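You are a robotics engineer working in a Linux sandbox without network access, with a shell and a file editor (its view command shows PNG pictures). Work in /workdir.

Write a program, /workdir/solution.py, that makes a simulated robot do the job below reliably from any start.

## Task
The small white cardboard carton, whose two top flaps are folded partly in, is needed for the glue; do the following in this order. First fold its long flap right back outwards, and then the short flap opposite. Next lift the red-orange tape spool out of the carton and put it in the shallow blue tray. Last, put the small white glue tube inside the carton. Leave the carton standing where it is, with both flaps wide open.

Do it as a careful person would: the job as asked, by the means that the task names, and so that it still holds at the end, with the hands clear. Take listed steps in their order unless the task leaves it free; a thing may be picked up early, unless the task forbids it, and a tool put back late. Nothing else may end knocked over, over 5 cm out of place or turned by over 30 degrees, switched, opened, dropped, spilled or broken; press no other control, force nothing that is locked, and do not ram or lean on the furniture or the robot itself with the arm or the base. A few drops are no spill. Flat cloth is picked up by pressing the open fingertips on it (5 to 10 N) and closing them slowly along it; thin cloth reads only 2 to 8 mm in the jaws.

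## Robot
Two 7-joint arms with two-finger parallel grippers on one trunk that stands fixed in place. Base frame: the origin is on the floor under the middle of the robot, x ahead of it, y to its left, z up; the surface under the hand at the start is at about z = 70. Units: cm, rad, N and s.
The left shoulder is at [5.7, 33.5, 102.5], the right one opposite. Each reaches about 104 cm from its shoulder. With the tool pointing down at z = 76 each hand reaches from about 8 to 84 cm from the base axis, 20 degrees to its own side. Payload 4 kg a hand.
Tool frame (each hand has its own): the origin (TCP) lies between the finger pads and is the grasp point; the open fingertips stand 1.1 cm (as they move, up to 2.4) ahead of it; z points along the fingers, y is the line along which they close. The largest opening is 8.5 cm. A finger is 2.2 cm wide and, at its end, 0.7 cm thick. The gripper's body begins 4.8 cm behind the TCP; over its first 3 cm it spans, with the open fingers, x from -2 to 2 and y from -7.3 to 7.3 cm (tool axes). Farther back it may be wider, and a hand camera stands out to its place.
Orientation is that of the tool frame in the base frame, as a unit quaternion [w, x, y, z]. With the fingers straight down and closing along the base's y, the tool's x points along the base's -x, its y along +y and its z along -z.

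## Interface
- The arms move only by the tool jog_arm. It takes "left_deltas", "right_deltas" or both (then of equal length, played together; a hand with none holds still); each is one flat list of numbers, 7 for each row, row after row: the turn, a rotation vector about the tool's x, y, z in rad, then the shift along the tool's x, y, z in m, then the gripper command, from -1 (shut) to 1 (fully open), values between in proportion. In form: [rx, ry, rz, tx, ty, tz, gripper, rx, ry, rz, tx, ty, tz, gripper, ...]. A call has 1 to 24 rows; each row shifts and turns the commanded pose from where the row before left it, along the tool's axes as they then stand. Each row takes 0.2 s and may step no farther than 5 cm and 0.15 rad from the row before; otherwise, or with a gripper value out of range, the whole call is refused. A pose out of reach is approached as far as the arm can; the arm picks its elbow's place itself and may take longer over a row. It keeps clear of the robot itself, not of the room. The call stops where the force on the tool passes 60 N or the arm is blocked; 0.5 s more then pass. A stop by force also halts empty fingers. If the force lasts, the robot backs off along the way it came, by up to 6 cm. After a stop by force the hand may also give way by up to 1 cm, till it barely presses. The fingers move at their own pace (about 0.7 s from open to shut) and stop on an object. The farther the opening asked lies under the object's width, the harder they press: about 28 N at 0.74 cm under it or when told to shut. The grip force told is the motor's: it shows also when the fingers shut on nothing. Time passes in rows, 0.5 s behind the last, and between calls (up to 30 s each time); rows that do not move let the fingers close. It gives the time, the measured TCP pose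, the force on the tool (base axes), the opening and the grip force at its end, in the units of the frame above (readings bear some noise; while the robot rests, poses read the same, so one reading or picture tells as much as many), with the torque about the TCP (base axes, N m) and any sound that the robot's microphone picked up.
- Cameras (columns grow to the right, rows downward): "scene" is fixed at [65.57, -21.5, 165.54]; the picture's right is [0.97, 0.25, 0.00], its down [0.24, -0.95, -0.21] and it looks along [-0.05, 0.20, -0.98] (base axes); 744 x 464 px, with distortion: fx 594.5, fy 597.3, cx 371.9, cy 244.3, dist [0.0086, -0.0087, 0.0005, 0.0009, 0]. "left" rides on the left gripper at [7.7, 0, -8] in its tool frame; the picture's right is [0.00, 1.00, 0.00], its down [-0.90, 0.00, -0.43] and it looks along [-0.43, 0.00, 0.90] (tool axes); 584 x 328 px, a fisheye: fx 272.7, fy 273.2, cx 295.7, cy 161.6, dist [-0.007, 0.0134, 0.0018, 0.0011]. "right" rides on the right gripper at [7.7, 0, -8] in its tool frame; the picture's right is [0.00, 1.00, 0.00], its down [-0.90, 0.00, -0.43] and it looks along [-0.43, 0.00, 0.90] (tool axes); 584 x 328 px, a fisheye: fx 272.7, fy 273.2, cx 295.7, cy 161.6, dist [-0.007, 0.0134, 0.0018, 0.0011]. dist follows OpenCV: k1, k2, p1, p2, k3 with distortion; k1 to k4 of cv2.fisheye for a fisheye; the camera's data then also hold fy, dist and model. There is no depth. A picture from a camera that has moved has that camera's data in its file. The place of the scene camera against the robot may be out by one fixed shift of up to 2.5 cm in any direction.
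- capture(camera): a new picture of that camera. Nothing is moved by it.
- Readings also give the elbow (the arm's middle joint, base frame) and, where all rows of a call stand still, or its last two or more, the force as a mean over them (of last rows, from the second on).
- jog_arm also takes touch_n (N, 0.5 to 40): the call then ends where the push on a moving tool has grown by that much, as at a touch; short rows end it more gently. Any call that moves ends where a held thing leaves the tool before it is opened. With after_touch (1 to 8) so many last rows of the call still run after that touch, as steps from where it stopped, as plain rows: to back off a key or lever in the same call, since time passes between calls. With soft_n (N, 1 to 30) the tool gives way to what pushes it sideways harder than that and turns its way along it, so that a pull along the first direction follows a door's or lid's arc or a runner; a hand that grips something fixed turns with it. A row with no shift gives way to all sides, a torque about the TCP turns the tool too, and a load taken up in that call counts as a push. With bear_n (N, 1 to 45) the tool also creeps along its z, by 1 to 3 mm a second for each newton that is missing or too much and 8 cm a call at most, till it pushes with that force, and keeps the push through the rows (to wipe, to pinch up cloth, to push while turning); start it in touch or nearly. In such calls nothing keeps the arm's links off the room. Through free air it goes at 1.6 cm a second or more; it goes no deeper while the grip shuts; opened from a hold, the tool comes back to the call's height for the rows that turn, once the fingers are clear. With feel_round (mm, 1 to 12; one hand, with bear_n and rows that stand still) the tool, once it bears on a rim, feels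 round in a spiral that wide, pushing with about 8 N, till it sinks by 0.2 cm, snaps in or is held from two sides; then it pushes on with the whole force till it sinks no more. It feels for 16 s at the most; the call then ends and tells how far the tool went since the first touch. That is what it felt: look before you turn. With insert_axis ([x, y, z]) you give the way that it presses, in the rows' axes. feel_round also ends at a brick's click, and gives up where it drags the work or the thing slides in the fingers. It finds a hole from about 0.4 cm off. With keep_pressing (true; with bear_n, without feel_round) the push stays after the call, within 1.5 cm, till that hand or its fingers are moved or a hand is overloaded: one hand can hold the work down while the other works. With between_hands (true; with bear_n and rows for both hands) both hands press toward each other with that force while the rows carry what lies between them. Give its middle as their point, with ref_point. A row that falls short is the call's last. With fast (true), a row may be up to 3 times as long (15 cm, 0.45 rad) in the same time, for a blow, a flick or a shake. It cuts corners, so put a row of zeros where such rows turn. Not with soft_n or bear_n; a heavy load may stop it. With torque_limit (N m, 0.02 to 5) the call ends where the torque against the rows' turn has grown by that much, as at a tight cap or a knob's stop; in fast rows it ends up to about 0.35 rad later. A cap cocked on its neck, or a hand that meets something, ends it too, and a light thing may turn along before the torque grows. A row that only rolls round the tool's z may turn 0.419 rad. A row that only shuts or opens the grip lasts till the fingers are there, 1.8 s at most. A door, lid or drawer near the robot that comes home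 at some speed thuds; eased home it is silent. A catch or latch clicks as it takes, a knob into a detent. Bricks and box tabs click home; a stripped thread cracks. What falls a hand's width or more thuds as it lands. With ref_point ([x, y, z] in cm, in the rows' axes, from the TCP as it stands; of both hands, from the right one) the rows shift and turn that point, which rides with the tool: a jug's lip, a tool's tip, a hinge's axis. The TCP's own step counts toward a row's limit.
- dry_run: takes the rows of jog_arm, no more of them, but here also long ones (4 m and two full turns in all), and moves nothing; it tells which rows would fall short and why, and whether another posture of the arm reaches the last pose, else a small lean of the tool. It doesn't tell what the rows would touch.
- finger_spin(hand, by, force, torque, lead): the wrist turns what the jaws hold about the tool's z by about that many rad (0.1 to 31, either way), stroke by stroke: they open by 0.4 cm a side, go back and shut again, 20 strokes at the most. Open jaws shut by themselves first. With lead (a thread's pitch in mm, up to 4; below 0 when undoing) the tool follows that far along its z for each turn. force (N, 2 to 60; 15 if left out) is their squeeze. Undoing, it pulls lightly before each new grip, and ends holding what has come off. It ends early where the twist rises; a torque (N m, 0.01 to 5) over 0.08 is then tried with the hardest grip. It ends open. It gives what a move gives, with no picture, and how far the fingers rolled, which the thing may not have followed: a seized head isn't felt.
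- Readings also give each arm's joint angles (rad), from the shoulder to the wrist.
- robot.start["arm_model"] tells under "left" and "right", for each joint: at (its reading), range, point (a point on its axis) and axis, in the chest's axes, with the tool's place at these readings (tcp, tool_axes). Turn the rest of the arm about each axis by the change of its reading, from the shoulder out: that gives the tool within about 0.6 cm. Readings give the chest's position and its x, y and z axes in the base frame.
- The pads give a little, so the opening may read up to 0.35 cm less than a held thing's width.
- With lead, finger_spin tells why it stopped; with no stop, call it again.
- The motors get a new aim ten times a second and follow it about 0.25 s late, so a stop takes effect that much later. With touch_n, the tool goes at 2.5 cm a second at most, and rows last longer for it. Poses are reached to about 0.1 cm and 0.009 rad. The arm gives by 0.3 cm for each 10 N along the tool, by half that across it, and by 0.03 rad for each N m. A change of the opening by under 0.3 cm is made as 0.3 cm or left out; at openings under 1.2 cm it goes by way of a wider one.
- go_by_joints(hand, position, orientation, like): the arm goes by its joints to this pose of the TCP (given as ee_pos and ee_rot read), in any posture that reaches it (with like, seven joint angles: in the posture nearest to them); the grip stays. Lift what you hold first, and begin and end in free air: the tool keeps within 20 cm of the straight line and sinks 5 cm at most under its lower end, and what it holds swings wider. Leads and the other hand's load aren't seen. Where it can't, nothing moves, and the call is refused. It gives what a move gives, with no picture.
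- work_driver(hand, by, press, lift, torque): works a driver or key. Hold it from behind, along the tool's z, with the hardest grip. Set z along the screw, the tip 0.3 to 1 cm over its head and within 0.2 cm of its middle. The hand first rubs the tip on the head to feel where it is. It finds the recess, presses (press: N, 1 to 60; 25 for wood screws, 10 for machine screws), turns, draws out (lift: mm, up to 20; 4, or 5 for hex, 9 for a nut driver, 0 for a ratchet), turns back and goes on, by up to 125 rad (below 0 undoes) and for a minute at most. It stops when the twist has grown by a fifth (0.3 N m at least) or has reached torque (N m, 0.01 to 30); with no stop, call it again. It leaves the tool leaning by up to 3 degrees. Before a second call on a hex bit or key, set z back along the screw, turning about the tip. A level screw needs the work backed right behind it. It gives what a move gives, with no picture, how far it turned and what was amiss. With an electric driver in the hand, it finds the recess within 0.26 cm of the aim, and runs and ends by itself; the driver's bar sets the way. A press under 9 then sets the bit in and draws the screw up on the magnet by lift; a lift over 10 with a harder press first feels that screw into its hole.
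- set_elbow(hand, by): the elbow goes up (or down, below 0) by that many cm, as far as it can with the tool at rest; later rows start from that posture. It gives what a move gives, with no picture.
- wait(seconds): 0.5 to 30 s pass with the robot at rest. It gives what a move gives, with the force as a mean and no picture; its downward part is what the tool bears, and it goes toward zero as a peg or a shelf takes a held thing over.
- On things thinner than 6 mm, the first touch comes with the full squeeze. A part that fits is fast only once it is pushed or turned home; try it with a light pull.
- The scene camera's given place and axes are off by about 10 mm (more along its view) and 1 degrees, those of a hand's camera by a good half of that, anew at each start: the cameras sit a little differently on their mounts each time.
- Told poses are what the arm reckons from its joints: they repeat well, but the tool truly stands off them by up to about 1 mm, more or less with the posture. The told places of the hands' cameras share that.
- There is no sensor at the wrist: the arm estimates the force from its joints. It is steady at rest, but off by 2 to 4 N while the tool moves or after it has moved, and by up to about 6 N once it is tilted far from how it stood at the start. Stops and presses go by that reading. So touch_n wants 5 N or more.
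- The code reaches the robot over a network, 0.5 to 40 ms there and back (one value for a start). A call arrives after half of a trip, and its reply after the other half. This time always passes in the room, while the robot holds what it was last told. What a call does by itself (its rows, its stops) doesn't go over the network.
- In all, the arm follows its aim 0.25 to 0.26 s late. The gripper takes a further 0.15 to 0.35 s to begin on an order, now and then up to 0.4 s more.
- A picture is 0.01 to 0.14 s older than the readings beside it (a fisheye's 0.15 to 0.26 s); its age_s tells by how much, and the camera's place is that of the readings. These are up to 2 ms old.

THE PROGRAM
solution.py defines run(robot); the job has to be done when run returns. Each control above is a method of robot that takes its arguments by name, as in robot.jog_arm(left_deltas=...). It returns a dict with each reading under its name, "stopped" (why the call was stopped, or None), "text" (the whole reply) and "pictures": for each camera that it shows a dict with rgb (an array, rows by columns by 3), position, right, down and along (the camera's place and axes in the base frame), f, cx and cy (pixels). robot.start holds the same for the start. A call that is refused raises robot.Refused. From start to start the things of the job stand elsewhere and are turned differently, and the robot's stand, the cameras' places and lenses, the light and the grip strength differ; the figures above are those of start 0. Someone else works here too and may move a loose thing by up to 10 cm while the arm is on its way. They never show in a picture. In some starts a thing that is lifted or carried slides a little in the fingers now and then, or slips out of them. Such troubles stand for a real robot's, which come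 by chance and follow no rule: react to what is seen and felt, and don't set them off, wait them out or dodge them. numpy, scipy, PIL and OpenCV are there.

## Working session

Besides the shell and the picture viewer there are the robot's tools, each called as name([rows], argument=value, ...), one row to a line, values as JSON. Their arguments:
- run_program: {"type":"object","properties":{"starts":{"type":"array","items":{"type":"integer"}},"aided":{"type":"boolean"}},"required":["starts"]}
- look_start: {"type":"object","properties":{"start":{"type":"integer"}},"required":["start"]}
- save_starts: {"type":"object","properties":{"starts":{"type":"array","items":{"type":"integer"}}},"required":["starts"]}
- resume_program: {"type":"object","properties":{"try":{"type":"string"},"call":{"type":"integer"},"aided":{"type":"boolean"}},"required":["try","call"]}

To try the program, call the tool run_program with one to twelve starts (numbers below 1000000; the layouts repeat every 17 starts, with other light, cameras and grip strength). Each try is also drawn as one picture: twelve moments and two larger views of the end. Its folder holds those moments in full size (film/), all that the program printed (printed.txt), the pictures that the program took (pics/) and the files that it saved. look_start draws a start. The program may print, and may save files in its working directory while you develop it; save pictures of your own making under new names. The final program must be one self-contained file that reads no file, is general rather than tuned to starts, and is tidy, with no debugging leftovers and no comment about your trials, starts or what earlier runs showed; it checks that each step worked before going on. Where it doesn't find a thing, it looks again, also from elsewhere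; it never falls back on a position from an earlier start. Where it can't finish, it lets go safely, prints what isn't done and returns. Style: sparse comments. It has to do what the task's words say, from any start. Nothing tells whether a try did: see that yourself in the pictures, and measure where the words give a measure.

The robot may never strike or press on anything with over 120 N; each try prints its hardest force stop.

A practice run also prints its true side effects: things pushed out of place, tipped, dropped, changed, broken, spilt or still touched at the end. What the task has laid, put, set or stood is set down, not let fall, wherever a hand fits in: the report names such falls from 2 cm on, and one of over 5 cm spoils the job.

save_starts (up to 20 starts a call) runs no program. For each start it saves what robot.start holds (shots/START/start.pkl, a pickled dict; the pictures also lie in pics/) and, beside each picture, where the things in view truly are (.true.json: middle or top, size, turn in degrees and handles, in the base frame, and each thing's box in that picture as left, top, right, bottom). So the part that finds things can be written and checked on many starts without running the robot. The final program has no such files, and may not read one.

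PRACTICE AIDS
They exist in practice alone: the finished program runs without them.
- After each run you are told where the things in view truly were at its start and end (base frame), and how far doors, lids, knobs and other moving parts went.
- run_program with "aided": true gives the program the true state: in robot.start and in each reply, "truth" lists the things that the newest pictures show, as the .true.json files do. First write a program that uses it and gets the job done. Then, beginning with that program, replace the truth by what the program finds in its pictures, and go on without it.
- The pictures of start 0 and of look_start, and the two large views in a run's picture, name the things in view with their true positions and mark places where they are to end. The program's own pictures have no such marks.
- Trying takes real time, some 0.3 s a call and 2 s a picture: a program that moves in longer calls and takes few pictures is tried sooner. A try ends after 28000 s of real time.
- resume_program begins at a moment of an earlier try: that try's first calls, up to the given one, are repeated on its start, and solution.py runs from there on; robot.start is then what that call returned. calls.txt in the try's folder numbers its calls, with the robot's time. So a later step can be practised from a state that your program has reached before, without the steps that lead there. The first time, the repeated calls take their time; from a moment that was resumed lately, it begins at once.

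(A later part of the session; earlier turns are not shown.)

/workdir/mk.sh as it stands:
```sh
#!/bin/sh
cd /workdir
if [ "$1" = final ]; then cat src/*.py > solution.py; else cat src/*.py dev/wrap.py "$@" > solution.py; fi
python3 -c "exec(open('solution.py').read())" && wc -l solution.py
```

```bash
cd /workdir && ./mk.sh final && grep -nE "Spy|DROPS|truth|pickle|open\(" solution.py; awk 'length>120' solution.py | wc -l; cp solution.py dev/solution_044.py; rm -rf dev/src_bak4; cp -r src dev/src_bak4; python3 -m pyflakes solution.py 2>&1 | head
```

```text
1257 solution.py
0
python3.13: No module named pyflakes
```

run_program(starts=[188,189,190,191,192,193,194,195,196,197,198,199])

```text
start 188: the program ran to its end; ended at 170 s after 105 calls; force stops 0; side effects: none; picture: runs/044_start188/film.png
truly, at the start (base frame, cm): white box lid middle [78.0, 5.7, 76.8], turned to 125.0 degrees (shut 175.0, open 0.0); white box flap middle [78.0, 3.6, 75.9], turned to -125.0 degrees (shut -170.0, open 0.0); orange tape spool middle [78.0, 5.0, 71.4], turned -90.0 degrees; board tray top [62.6, -37.2, 70.2], turned -67.0 degrees; white glue tube middle [68.4, 20.6, 70.5], turned 166.0 degrees; white card box middle [78.0, 5.0, 72.1], turned 0.0 degrees; blue board tray middle [62.6, -37.2, 71.2], turned -67.0 degrees; steel alcohol dish middle [73.2, -55.2, 71.6], turned -90.0 degrees
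truly, at the end (base frame, cm): white box lid middle [78.1, 10.7, 74.3], turned to 2.1 degrees (shut 175.0, open 0.0); white box flap middle [78.1, 0.6, 74.2], turned to -2.1 degrees (shut -170.0, open 0.0); orange tape spool middle [61.6, -34.2, 71.5], turned -50.0 degrees; board tray top [62.6, -37.2, 70.2], turned -67.0 degrees; white glue tube middle [78.3, 5.1, 70.6], turned -178.0 degrees; white card box middle [78.1, 5.1, 72.1], turned 0.0 degrees; blue board tray middle [62.6, -37.2, 71.2], turned -67.0 degrees; grey scrap tray middle [61.3, -60.2, 71.2], turned -90.0 degrees; steel alcohol dish middle [73.2, -55.2, 71.6], turned -90.0 degrees
truly, parts that move: white box lid turns from 175 (shut) to 0 (open) degrees: 125 at the start, 2.1 to 125 on the way, 2.1 at the end; white box flap turns from -170 (shut) to 0 (open) degrees: -125 at the start, -125 to -2.1 on the way, -2.1 at the end; pliers handle turns from 0 (shut) to 38 (open) degrees: 0 at the start, 0 to 0 on the way, 0 at the end; foil tape tail turns from 0 (shut) to 100 (open) degrees: -0.2 at the start, -0.2 to -0.2 on the way, -0.2 at the end; foil tape tail turns from 0 (shut) to 100 (open) degrees: 0.2 at the start, 0.2 to 0.2 on the way, 0.2 at the end; curved tweezers arm turns from 0 (shut) to 4 (open) degrees: -0 at the start, -0 to -0 on the way, -0 at the end; foil tape tail turns from 0 (shut) to 100 (open) degrees: -0.2 at the start, -0.2 to -0.2 on the way, -0.2 at the end
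The job is done.

start 189: the program ran to its end; ended at 137 s after 86 calls; force stops 0; side effects: none; picture: runs/044_start189/film.png
truly, at the start (base frame, cm): white box lid middle [73.0, -4.3, 76.8], turned to 125.0 degrees (shut 175.0, open 0.0); white box flap middle [73.0, -6.4, 75.9], turned to -125.0 degrees (shut -170.0, open 0.0); orange tape spool middle [73.0, -5.0, 71.4], turned -90.0 degrees; board tray top [73.2, -33.8, 70.2], turned 113.0 degrees; white glue tube middle [57.3, 21.2, 70.5], turned -19.0 degrees; white card box middle [73.0, -5.0, 72.1], turned 0.0 degrees; blue board tray middle [73.2, -33.8, 71.2], turned 113.0 degrees
truly, at the end (base frame, cm): white box lid middle [72.9, 0.6, 74.3], turned to 3.1 degrees (shut 175.0, open 0.0); white box flap middle [73.0, -9.6, 74.2], turned to -2.3 degrees (shut -170.0, open 0.0); orange tape spool middle [73.1, -34.3, 71.5], turned -90.0 degrees; board tray top [73.2, -33.8, 70.2], turned 113.0 degrees; white glue tube middle [72.8, -5.1, 70.6], turned -1.0 degrees; white card box middle [72.9, -5.1, 72.1], turned 0.0 degrees; grey scrap tray middle [56.3, -70.2, 71.2], turned -90.0 degrees; blue board tray middle [73.2, -33.8, 71.2], turned 113.0 degrees; steel alcohol dish middle [68.2, -65.2, 71.6], turned -90.0 degrees
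truly, parts that move: white box lid turns from 175 (shut) to 0 (open) degrees: 125 at the start, 3.1 to 125 on the way, 3.1 at the end; white box flap turns from -170 (shut) to 0 (open) degrees: -125 at the start, -125 to -2.3 on the way, -2.3 at the end; pliers handle turns from 0 (shut) to 38 (open) degrees: 0 at the start, 0 to 0 on the way, 0 at the end
The job is done.

start 190: the program ran to its end; ended at 194 s after 123 calls; force stops 0; side effects: none; picture: runs/044_start190/film.png
truly, at the start (base frame, cm): white box lid middle [73.0, 0.7, 76.8], turned to 125.0 degrees (shut 175.0, open 0.0); white box flap middle [73.0, -1.4, 75.9], turned to -125.0 degrees (shut -170.0, open 0.0); orange tape spool middle [73.0, 0.0, 71.4], turned -90.0 degrees; board tray top [70.4, -19.2, 70.2], turned -171.0 degrees; white glue tube middle [73.1, 27.2, 70.5], turned 59.0 degrees; white card box middle [73.0, 0.0, 72.1], turned 0.0 degrees; blue board tray middle [70.4, -19.2, 71.2], turned -171.0 degrees
truly, at the end (base frame, cm): white box lid middle [73.0, 5.6, 74.3], turned to 2.6 degrees (shut 175.0, open 0.0); white box flap middle [73.0, -4.5, 74.3], turned to -5.2 degrees (shut -170.0, open 0.0); orange tape spool middle [69.9, -19.1, 71.5], turned -169.0 degrees; board tray top [70.4, -19.2, 70.2], turned -171.0 degrees; white glue tube middle [73.0, 0.0, 70.6], turned -179.0 degrees; white card box middle [73.0, 0.0, 72.1], turned 0.0 degrees; grey scrap tray middle [56.3, -65.2, 71.2], turned -90.0 degrees; steel alcohol dish middle [68.2, -60.2, 71.6], turned -90.0 degrees
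truly, parts that move: white box lid turns from 175 (shut) to 0 (open) degrees: 125 at the start, 2.6 to 125 on the way, 2.6 at the end; white box flap turns from -170 (shut) to 0 (open) degrees: -125 at the start, -125 to -5.2 on the way, -5.2 at the end; pliers handle turns from 0 (shut) to 38 (open) degrees: 0 at the start, 0 to 0 on the way, 0 at the end; foil tape tail turns from 0 (shut) to 100 (open) degrees: -0.2 at the start, -0.2 to -0.2 on the way, -0.2 at the end; foil tape tail turns from 0 (shut) to 100 (open) degrees: -0.2 at the start, -0.2 to -0.2 on the way, -0.2 at the end; foil tape tail turns from 0 (shut) to 100 (open) degrees: 0.2 at the start, 0.2 to 0.2 on the way, 0.2 at the end; far board catch slides from 0 (shut) to 1 (open) mm: -0 at the start, -0 to -0 on the way, -0 at the end; curved tweezers arm turns from 0 (shut) to 4 (open) degrees: -0 at the start, -0 to -0 on the way, -0 at the end
The job is done.

start 191: the program ran to its end; ended at 134 s after 85 calls; force stops 0; side effects: none; picture: runs/044_start191/film.png
truly, at the start (base frame, cm): white box lid middle [73.0, 0.7, 76.8], turned to 125.0 degrees (shut 175.0, open 0.0); white box flap middle [73.0, -1.4, 75.9], turned to -125.0 degrees (shut -170.0, open 0.0); orange tape spool middle [73.0, 0.0, 71.4], turned -90.0 degrees; board tray top [58.5, -13.9, 70.2], turned 175.0 degrees; white glue tube middle [57.9, 40.6, 70.5], turned 124.0 degrees; white card box middle [73.0, 0.0, 72.1], turned 0.0 degrees; blue board tray middle [58.5, -13.9, 71.2], turned 175.0 degrees
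truly, at the end (base frame, cm): white box lid middle [73.0, 5.5, 74.2], turned to 1.5 degrees (shut 175.0, open 0.0); white box flap middle [73.0, -4.6, 74.3], turned to -3.6 degrees (shut -170.0, open 0.0); orange tape spool middle [58.4, -13.6, 71.5], turned -160.0 degrees; board tray top [58.5, -13.9, 70.2], turned 176.0 degrees; white glue tube middle [73.0, -0.1, 70.6], turned -180.0 degrees; white card box middle [73.0, -0.1, 72.1], turned 0.0 degrees; grey scrap tray middle [56.3, -65.2, 71.2], turned -90.0 degrees; steel alcohol dish middle [68.2, -60.2, 71.6], turned -90.0 degrees; blue board tray middle [58.5, -13.9, 71.2], turned 176.0 degrees
truly, parts that move: white box lid turns from 175 (shut) to 0 (open) degrees: 125 at the start, 1.5 to 125 on the way, 1.5 at the end; white box flap turns from -170 (shut) to 0 (open) degrees: -125 at the start, -125 to -3.6 on the way, -3.6 at the end; curved tweezers arm turns from 0 (shut) to 4 (open) degrees: -0 at the start, -0 to -0 on the way, -0 at the end
The job is done.

start 192: the program ran to its end; ended at 142 s after 90 calls; force stops 0; side effects: none; picture: runs/044_start192/film.png
truly, at the start (base frame, cm): white box lid middle [73.0, 5.7, 76.8], turned to 125.0 degrees (shut 175.0, open 0.0); white box flap middle [73.0, 3.6, 75.9], turned to -125.0 degrees (shut -170.0, open 0.0); orange tape spool middle [73.0, 5.0, 71.4], turned -90.0 degrees; board tray top [74.2, -18.8, 70.2], turned 60.0 degrees; white glue tube middle [60.6, 45.8, 70.5], turned -52.0 degrees; white card box middle [73.0, 5.0, 72.1], turned 0.0 degrees; blue board tray middle [74.2, -18.8, 71.2], turned 60.0 degrees
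truly, at the end (base frame, cm): white box lid middle [73.0, 10.5, 74.3], turned to 2.7 degrees (shut 175.0, open 0.0); white box flap middle [73.0, 0.4, 74.2], turned to -2.0 degrees (shut -170.0, open 0.0); orange tape spool middle [74.4, -18.5, 71.5], turned -168.0 degrees; board tray top [74.2, -18.8, 70.2], turned 60.0 degrees; white glue tube middle [72.9, 4.9, 70.6], turned 1.0 degrees; white card box middle [73.0, 4.9, 72.1], turned 0.0 degrees; grey scrap tray middle [56.3, -60.2, 71.2], turned -90.0 degrees; steel alcohol dish middle [68.2, -55.2, 71.6], turned -90.0 degrees; sponge middle [68.0, -65.8, 71.6]
truly, parts that move: white box lid turns from 175 (shut) to 0 (open) degrees: 125 at the start, 2.7 to 125 on the way, 2.7 at the end; white box flap turns from -170 (shut) to 0 (open) degrees: -125 at the start, -125 to -2 on the way, -2 at the end; pliers handle turns from 0 (shut) to 38 (open) degrees: 0 at the start, 0 to 0 on the way, 0 at the end; foil tape tail turns from 0 (shut) to 100 (open) degrees: -0.2 at the start, -0.2 to -0.2 on the way, -0.2 at the end; foil tape tail turns from 0 (shut) to 100 (open) degrees: 0.2 at the start, 0.2 to 0.2 on the way, 0.2 at the end; curved tweezers arm turns from 0 (shut) to 4 (open) degrees: -0 at the start, -0 to -0 on the way, -0 at the end; far board catch slides from 0 (shut) to 1 (open) mm: -0 at the start, -0 to -0 on the way, -0 at the end; foil tape tail turns from 0 (shut) to 100 (open) degrees: -0.2 at the start, -0.2 to -0.2 on the way, -0.2 at the end
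The job is done.

start 193: the program ran to its end; ended at 136 s after 85 calls; force stops 0; side effects: none; picture: runs/044_start193/film.png
truly, at the start (base frame, cm): white box lid middle [73.0, -4.3, 76.8], turned to 125.0 degrees (shut 175.0, open 0.0); white box flap middle [73.0, -6.4, 75.9], turned to -125.0 degrees (shut -170.0, open 0.0); orange tape spool middle [73.0, -5.0, 71.4], turned -90.0 degrees; board tray top [62.8, -38.5, 70.2], turned 17.0 degrees; white glue tube middle [59.0, 12.3, 70.5], turned 14.0 degrees; white card box middle [73.0, -5.0, 72.1], turned 0.0 degrees; blue board tray middle [62.8, -38.5, 71.2], turned 17.0 degrees; narrow charger lead tip middle [84.3, -49.3, 70.3], turned 179.0 degrees; empty red can middle [81.6, 40.4, 76.8], turned -132.0 degrees
truly, at the end (base frame, cm): white box lid middle [73.0, 0.6, 74.4], turned to 4.6 degrees (shut 175.0, open 0.0); white box flap middle [73.0, -9.5, 74.2], turned to -3.1 degrees (shut -170.0, open 0.0); orange tape spool middle [63.0, -38.6, 71.5], turned -90.0 degrees; board tray top [62.8, -38.5, 70.2], turned 17.0 degrees; white glue tube middle [72.9, -5.0, 70.6], turned 0.0 degrees; white card box middle [73.0, -5.0, 72.1], turned 0.0 degrees; blue board tray middle [62.8, -38.5, 71.2], turned 17.0 degrees; grey scrap tray middle [56.3, -70.2, 71.2], turned -90.0 degrees; steel alcohol dish middle [68.2, -65.2, 71.6], turned -90.0 degrees
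truly, parts that move: white box lid turns from 175 (shut) to 0 (open) degrees: 125 at the start, 4.6 to 125 on the way, 4.6 at the end; white box flap turns from -170 (shut) to 0 (open) degrees: -125 at the start, -125 to -3.1 on the way, -3.1 at the end; pliers handle turns from 0 (shut) to 38 (open) degrees: 0 at the start, 0 to 0 on the way, 0 at the end; foil tape tail turns from 0 (shut) to 100 (open) degrees: -0.2 at the start, -0.2 to -0.2 on the way, -0.2 at the end; foil tape tail turns from 0 (shut) to 100 (open) degrees: -0.2 at the start, -0.2 to -0.2 on the way, -0.2 at the end; foil tape tail turns from 0 (shut) to 100 (open) degrees: 0.2 at the start, 0.2 to 0.2 on the way, 0.2 at the end; curved tweezers arm turns from 0 (shut) to 4 (open) degrees: -0 at the start, -0 to -0 on the way, -0 at the end
The job is done.

start 194: the program ran to its end; ended at 187 s after 118 calls; force stops 0; side effects: none; picture: runs/044_start194/film.png
truly, at the start (base frame, cm): white box lid middle [73.0, 5.7, 76.8], turned to 125.0 degrees (shut 175.0, open 0.0); white box flap middle [73.0, 3.6, 75.9], turned to -125.0 degrees (shut -170.0, open 0.0); orange tape spool middle [73.0, 5.0, 71.4], turned -90.0 degrees; board tray top [65.6, -12.0, 70.2], turned 95.0 degrees; white glue tube middle [66.1, 6.1, 70.5], turned 74.0 degrees; white card box middle [73.0, 5.0, 72.1], turned 0.0 degrees; blue board tray middle [65.6, -12.0, 71.2], turned 95.0 degrees; empty red can middle [81.6, 50.4, 76.8], turned -132.0 degrees
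truly, at the end (base frame, cm): white box lid middle [73.0, 10.5, 74.3], turned to 3.1 degrees (shut 175.0, open 0.0); white box flap middle [73.1, 0.3, 74.2], turned to -2.8 degrees (shut -170.0, open 0.0); orange tape spool middle [65.8, -12.6, 71.5], turned -161.0 degrees; board tray top [65.6, -12.0, 70.2], turned 95.0 degrees; white glue tube middle [73.1, 4.8, 70.6], turned -179.0 degrees; white card box middle [73.0, 4.8, 72.1], turned 0.0 degrees; grey scrap tray middle [56.3, -60.2, 71.2], turned -90.0 degrees; steel alcohol dish middle [68.2, -55.2, 71.6], turned -90.0 degrees; sponge middle [68.0, -65.8, 71.6]; blue phone cover middle [57.5, -74.5, 71.1], turned 0.0 degrees
truly, parts that move: white box lid turns from 175 (shut) to 0 (open) degrees: 125 at the start, 3.1 to 125 on the way, 3.1 at the end; white box flap turns from -170 (shut) to 0 (open) degrees: -125 at the start, -125 to -2.8 on the way, -2.8 at the end; pliers handle turns from 0 (shut) to 38 (open) degrees: 0 at the start, 0 to 0 on the way, 0 at the end
The job is done.

start 195: the program ran to its end; ended at 133 s after 90 calls; force stops 0; side effects: none; picture: runs/044_start195/film.png
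truly, at the start (base frame, cm): white box lid middle [68.0, 0.7, 76.8], turned to 125.0 degrees (shut 175.0, open 0.0); white box flap middle [68.0, -1.4, 75.9], turned to -125.0 degrees (shut -170.0, open 0.0); orange tape spool middle [68.0, 0.0, 71.4], turned -90.0 degrees; board tray top [69.2, -30.8, 70.2], turned 153.0 degrees; white glue tube middle [52.0, 22.7, 70.5], turned -29.0 degrees; white card box middle [68.0, 0.0, 72.1], turned 0.0 degrees; blue board tray middle [69.2, -30.8, 71.2], turned 153.0 degrees
truly, at the end (base frame, cm): white box lid middle [68.0, 5.6, 74.1], turned to 0.2 degrees (shut 175.0, open 0.0); white box flap middle [68.0, -4.5, 74.2], turned to -2.2 degrees (shut -170.0, open 0.0); orange tape spool middle [69.0, -31.0, 71.5], turned -90.0 degrees; board tray top [69.2, -30.8, 70.2], turned 153.0 degrees; white glue tube middle [67.8, -0.2, 70.6], turned -3.0 degrees; white card box middle [68.0, 0.0, 72.1], turned 0.0 degrees; grey scrap tray middle [51.3, -65.2, 71.2], turned -90.0 degrees; steel alcohol dish middle [63.2, -60.2, 71.6], turned -90.0 degrees; blue board tray middle [69.2, -30.8, 71.2], turned 153.0 degrees; empty red can middle [76.6, 45.4, 76.8], turned -132.0 degrees; sponge middle [63.0, -70.8, 71.6]
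truly, parts that move: white box lid turns from 175 (shut) to 0 (open) degrees: 125 at the start, 0.2 to 125 on the way, 0.2 at the end; white box flap turns from -170 (shut) to 0 (open) degrees: -125 at the start, -125 to -2.2 on the way, -2.2 at the end; pliers handle turns from 0 (shut) to 38 (open) degrees: 0 at the start, 0 to 0 on the way, 0 at the end; foil tape tail turns from 0 (shut) to 100 (open) degrees: -0.2 at the start, -0.2 to -0.2 on the way, -0.2 at the end; foil tape tail turns from 0 (shut) to 100 (open) degrees: -0.2 at the start, -0.2 to -0.2 on the way, -0.2 at the end; foil tape tail turns from 0 (shut) to 100 (open) degrees: 0.2 at the start, 0.2 to 0.2 on the way, 0.2 at the end; curved tweezers arm turns from 0 (shut) to 4 (open) degrees: -0 at the start, -0 to -0 on the way, -0 at the end
The job is done.

start 196: the program ran to its end; ended at 132 s after 83 calls; force stops 0; side effects: none; picture: runs/044_start196/film.png
truly, at the start (base frame, cm): white box lid middle [68.0, -4.3, 76.8], turned to 125.0 degrees (shut 175.0, open 0.0); white box flap middle [68.0, -6.4, 75.9], turned to -125.0 degrees (shut -170.0, open 0.0); orange tape spool middle [68.0, -5.0, 71.4], turned -90.0 degrees; board tray top [52.5, -31.1, 70.2], turned 122.0 degrees; white glue tube middle [49.8, 25.6, 70.5], turned -15.0 degrees; white card box middle [68.0, -5.0, 72.1], turned 0.0 degrees; blue board tray middle [52.5, -31.1, 71.2], turned 122.0 degrees; narrow charger lead tip middle [79.3, -49.3, 70.3], turned 179.0 degrees; empty red can middle [76.6, 40.4, 76.8], turned -132.0 degrees; steel alcohol dish middle [63.2, -65.2, 71.6], turned -90.0 degrees; wide charger lead tip middle [85.9, -46.8, 70.3], turned 135.0 degrees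; gold phone back cover middle [100.9, -26.8, 96.1], turned -147.0 degrees; narrow white charger middle [85.9, -56.0, 72.6], turned -104.0 degrees
truly, at the end (base frame, cm): white box lid middle [68.0, 0.6, 74.2], turned to 1.2 degrees (shut 175.0, open 0.0); white box flap middle [68.0, -9.6, 74.1], turned to 0.0 degrees (shut -170.0, open 0.0); orange tape spool middle [53.0, -31.0, 71.5], turned -89.0 degrees; board tray top [52.5, -31.1, 70.2], turned 122.0 degrees; white glue tube middle [67.8, -5.2, 70.6], turned 0.0 degrees; white card box middle [68.0, -5.0, 72.1], turned 0.0 degrees; blue board tray middle [52.5, -31.1, 71.2], turned 122.0 degrees; grey scrap tray middle [51.3, -70.2, 71.2], turned -90.0 degrees; steel alcohol dish middle [63.2, -65.2, 71.6], turned -90.0 degrees
truly, parts that move: white box lid turns from 175 (shut) to 0 (open) degrees: 125 at the start, 1.2 to 125 on the way, 1.2 at the end; white box flap turns from -170 (shut) to 0 (open) degrees: -125 at the start, -125 to 0 on the way, 0 at the end; pliers handle turns from 0 (shut) to 38 (open) degrees: 0 at the start, 0 to 0 on the way, 0 at the end; curved tweezers arm turns from 0 (shut) to 4 (open) degrees: -0 at the start, -0 to -0 on the way, -0 at the end
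The job is done.

start 197: the program ran to its end; ended at 142 s after 87 calls; force stops 0; side effects: none; picture: runs/044_start197/film.png
truly, at the start (base frame, cm): white box lid middle [73.0, 0.7, 76.8], turned to 125.0 degrees (shut 175.0, open 0.0); white box flap middle [73.0, -1.4, 75.9], turned to -125.0 degrees (shut -170.0, open 0.0); orange tape spool middle [73.0, 0.0, 71.4], turned -90.0 degrees; board tray top [65.7, -31.3, 70.2], turned 131.0 degrees; white glue tube middle [62.6, 6.4, 70.5], turned -134.0 degrees; white card box middle [73.0, 0.0, 72.1], turned 0.0 degrees; blue board tray middle [65.7, -31.3, 71.2], turned 131.0 degrees
truly, at the end (base frame, cm): white box lid middle [73.0, 5.6, 74.3], turned to 2.1 degrees (shut 175.0, open 0.0); white box flap middle [73.0, -4.6, 74.2], turned to -2.6 degrees (shut -170.0, open 0.0); orange tape spool middle [65.4, -30.9, 71.5], turned -180.0 degrees; board tray top [65.7, -31.3, 70.2], turned 131.0 degrees; white glue tube middle [73.0, -0.1, 70.6], turned 180.0 degrees; white card box middle [73.0, -0.1, 72.1], turned 0.0 degrees; blue board tray middle [65.7, -31.3, 71.2], turned 131.0 degrees; grey scrap tray middle [56.3, -65.2, 71.2], turned -90.0 degrees; steel alcohol dish middle [68.2, -60.2, 71.6], turned -90.0 degrees
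truly, parts that move: white box lid turns from 175 (shut) to 0 (open) degrees: 125 at the start, 2.1 to 125 on the way, 2.1 at the end; white box flap turns from -170 (shut) to 0 (open) degrees: -125 at the start, -125 to -2.6 on the way, -2.6 at the end; pliers handle turns from 0 (shut) to 38 (open) degrees: 0 at the start, 0 to 0 on the way, 0 at the end; foil tape tail turns from 0 (shut) to 100 (open) degrees: -0.2 at the start, -0.2 to -0.2 on the way, -0.2 at the end; foil tape tail turns from 0 (shut) to 100 (open) degrees: -0.2 at the start, -0.2 to -0.2 on the way, -0.2 at the end; foil tape tail turns from 0 (shut) to 100 (open) degrees: 0.2 at the start, 0.2 to 0.2 on the way, 0.2 at the end; curved tweezers arm turns from 0 (shut) to 4 (open) degrees: -0 at the start, -0 to -0 on the way, -0 at the end
The job is done.

start 198: the program ran to its end; ended at 133 s after 86 calls; force stops 0; side effects: none; picture: runs/044_start198/film.png
truly, at the start (base frame, cm): white box lid middle [68.0, 0.7, 76.8], turned to 125.0 degrees (shut 175.0, open 0.0); white box flap middle [68.0, -1.4, 75.9], turned to -125.0 degrees (shut -170.0, open 0.0); orange tape spool middle [68.0, 0.0, 71.4], turned -90.0 degrees; board tray top [61.9, -19.1, 70.2], turned -63.0 degrees; white glue tube middle [67.2, 23.7, 70.5], turned -59.0 degrees; white card box middle [68.0, 0.0, 72.1], turned 0.0 degrees; blue board tray middle [61.9, -19.1, 71.2], turned -63.0 degrees; empty red can middle [76.6, 45.4, 76.8], turned -132.0 degrees
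truly, at the end (base frame, cm): white box lid middle [68.0, 5.6, 74.3], turned to 2.6 degrees (shut 175.0, open 0.0); white box flap middle [68.0, -4.6, 74.2], turned to -2.4 degrees (shut -170.0, open 0.0); orange tape spool middle [62.0, -19.1, 71.5], turned -90.0 degrees; board tray top [61.9, -19.1, 70.2], turned -63.0 degrees; white glue tube middle [67.8, 0.0, 70.6], turned 2.0 degrees; white card box middle [68.0, 0.0, 72.1], turned 0.0 degrees; grey scrap tray middle [51.3, -65.2, 71.2], turned -90.0 degrees; steel alcohol dish middle [63.2, -60.2, 71.6], turned -90.0 degrees; blue board tray middle [61.9, -19.1, 71.2], turned -63.0 degrees; empty red can middle [76.6, 45.4, 76.8], turned -132.0 degrees; sponge middle [63.0, -70.8, 71.6]
truly, parts that move: white box lid turns from 175 (shut) to 0 (open) degrees: 125 at the start, 2.6 to 125 on the way, 2.6 at the end; white box flap turns from -170 (shut) to 0 (open) degrees: -125 at the start, -125 to -2.4 on the way, -2.4 at the end; pliers handle turns from 0 (shut) to 38 (open) degrees: 0 at the start, 0 to 0 on the way, 0 at the end; near board catch slides from 0 (shut) to 1 (open) mm: -0 at the start, -0 to -0 on the way, -0 at the end
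The job is done.

start 199: the program ran to its end; ended at 141 s after 88 calls; force stops 0; side effects: none; picture: runs/044_start199/film.png
truly, at the start (base frame, cm): white box lid middle [73.0, -4.3, 76.8], turned to 125.0 degrees (shut 175.0, open 0.0); white box flap middle [73.0, -6.4, 75.9], turned to -125.0 degrees (shut -170.0, open 0.0); orange tape spool middle [73.0, -5.0, 71.4], turned -90.0 degrees; board tray top [61.7, -48.3, 70.2], turned -71.0 degrees; white glue tube middle [67.3, 7.0, 70.5], turned 15.0 degrees; white card box middle [73.0, -5.0, 72.1], turned 0.0 degrees; blue board tray middle [61.7, -48.3, 71.2], turned -71.0 degrees; empty red can middle [81.6, 40.4, 76.8], turned -132.0 degrees
truly, at the end (base frame, cm): white box lid middle [73.0, 0.6, 74.3], turned to 2.7 degrees (shut 175.0, open 0.0); white box flap middle [73.0, -9.6, 74.3], turned to -3.2 degrees (shut -170.0, open 0.0); orange tape spool middle [62.1, -48.5, 71.5], turned -90.0 degrees; board tray top [61.7, -48.3, 70.2], turned -70.0 degrees; white glue tube middle [73.1, -5.3, 70.6], turned -4.0 degrees; white card box middle [73.0, -5.0, 72.1], turned 0.0 degrees; blue board tray middle [61.7, -48.3, 71.2], turned -70.0 degrees; grey scrap tray middle [56.3, -70.2, 71.2], turned -90.0 degrees; steel alcohol dish middle [68.2, -65.2, 71.6], turned -90.0 degrees
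truly, parts that move: white box lid turns from 175 (shut) to 0 (open) degrees: 125 at the start, 2.7 to 125 on the way, 2.7 at the end; white box flap turns from -170 (shut) to 0 (open) degrees: -125 at the start, -125 to -3.2 on the way, -3.2 at the end; pliers handle turns from 0 (shut) to 38 (open) degrees: 0 at the start, 0 to 0 on the way, 0 at the end; foil tape tail turns from 0 (shut) to 100 (open) degrees: -0.2 at the start, -0.2 to -0.2 on the way, -0.2 at the end; foil tape tail turns from 0 (shut) to 100 (open) degrees: -0.2 at the start, -0.2 to -0.2 on the way, -0.2 at the end; foil tape tail turns from 0 (shut) to 100 (open) degrees: 0.2 at the start, 0.2 to 0.2 on the way, 0.2 at the end; curved tweezers arm turns from 0 (shut) to 4 (open) degrees: -0 at the start, -0 to -0 on the way, -0 at the end
The job is done.
```

View /workdir/runs/044_start190/film.png

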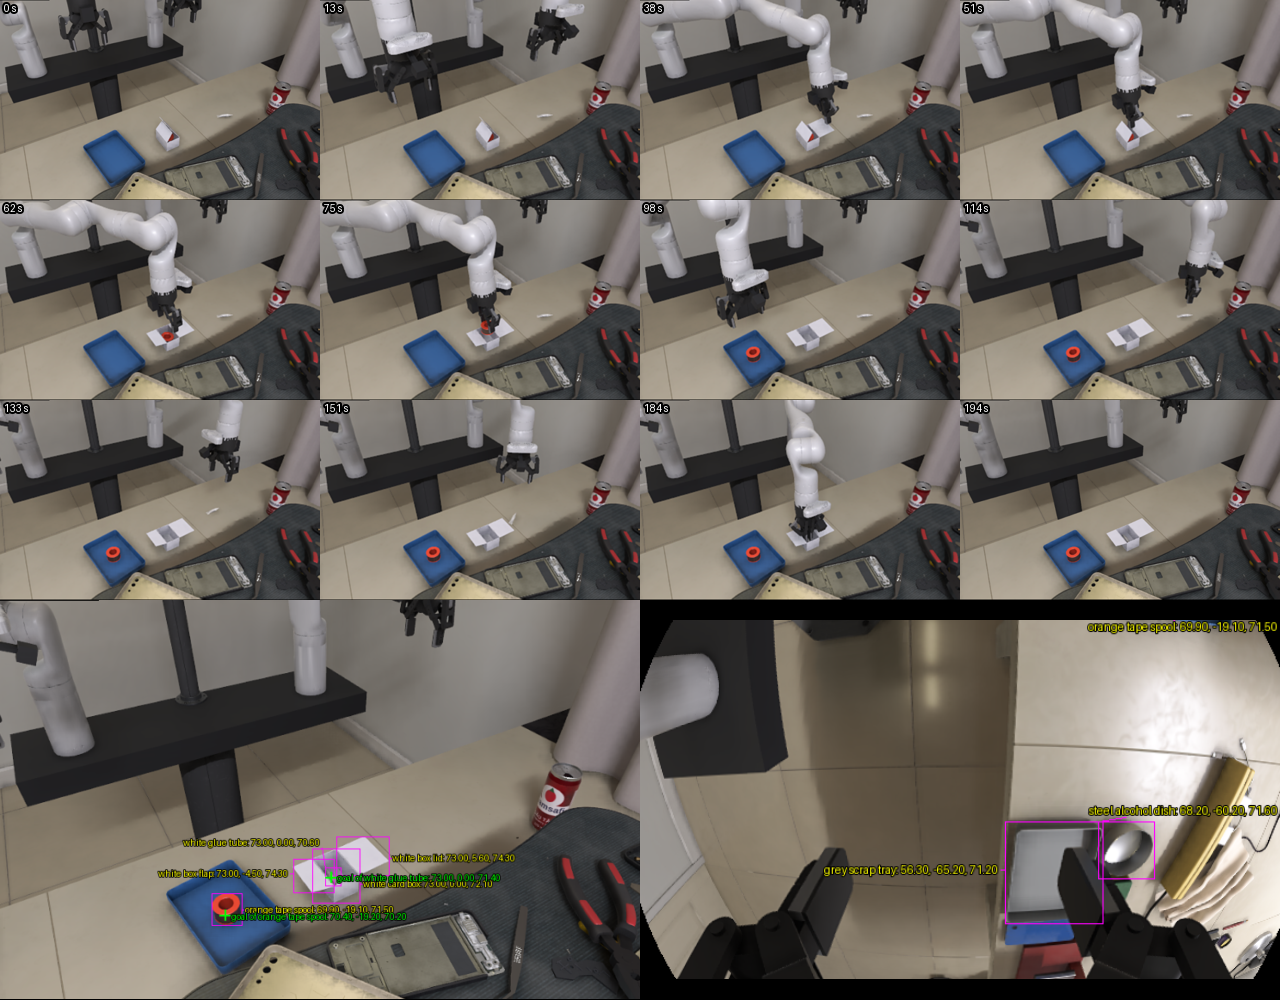

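```bash
cd /workdir && for s in 188 190 194; do echo == $s; cat runs/044_start$s/printed.txt; head -3 runs/044_start$s/calls.txt | cut -c1-200; grep -ciE "left the tool" runs/044_start$s/calls.txt; done; grep -liE "left the tool" runs/044_*/calls.txt; ls runs/044_start190
```

```text
== 188
The job is done.
1 5.5 s jog_arm
2 6.6 s jog_arm
3 7.6 s wait
0
== 190
The job is done.
1 5.6 s jog_arm
2 6.3 s jog_arm
3 7.3 s wait
0
== 194
The job is done.
1 5.4 s jog_arm
2 6.2 s jog_arm
3 7.2 s wait
0
calls.txt
film
film.png
pics
printed.txt
solution.py
```

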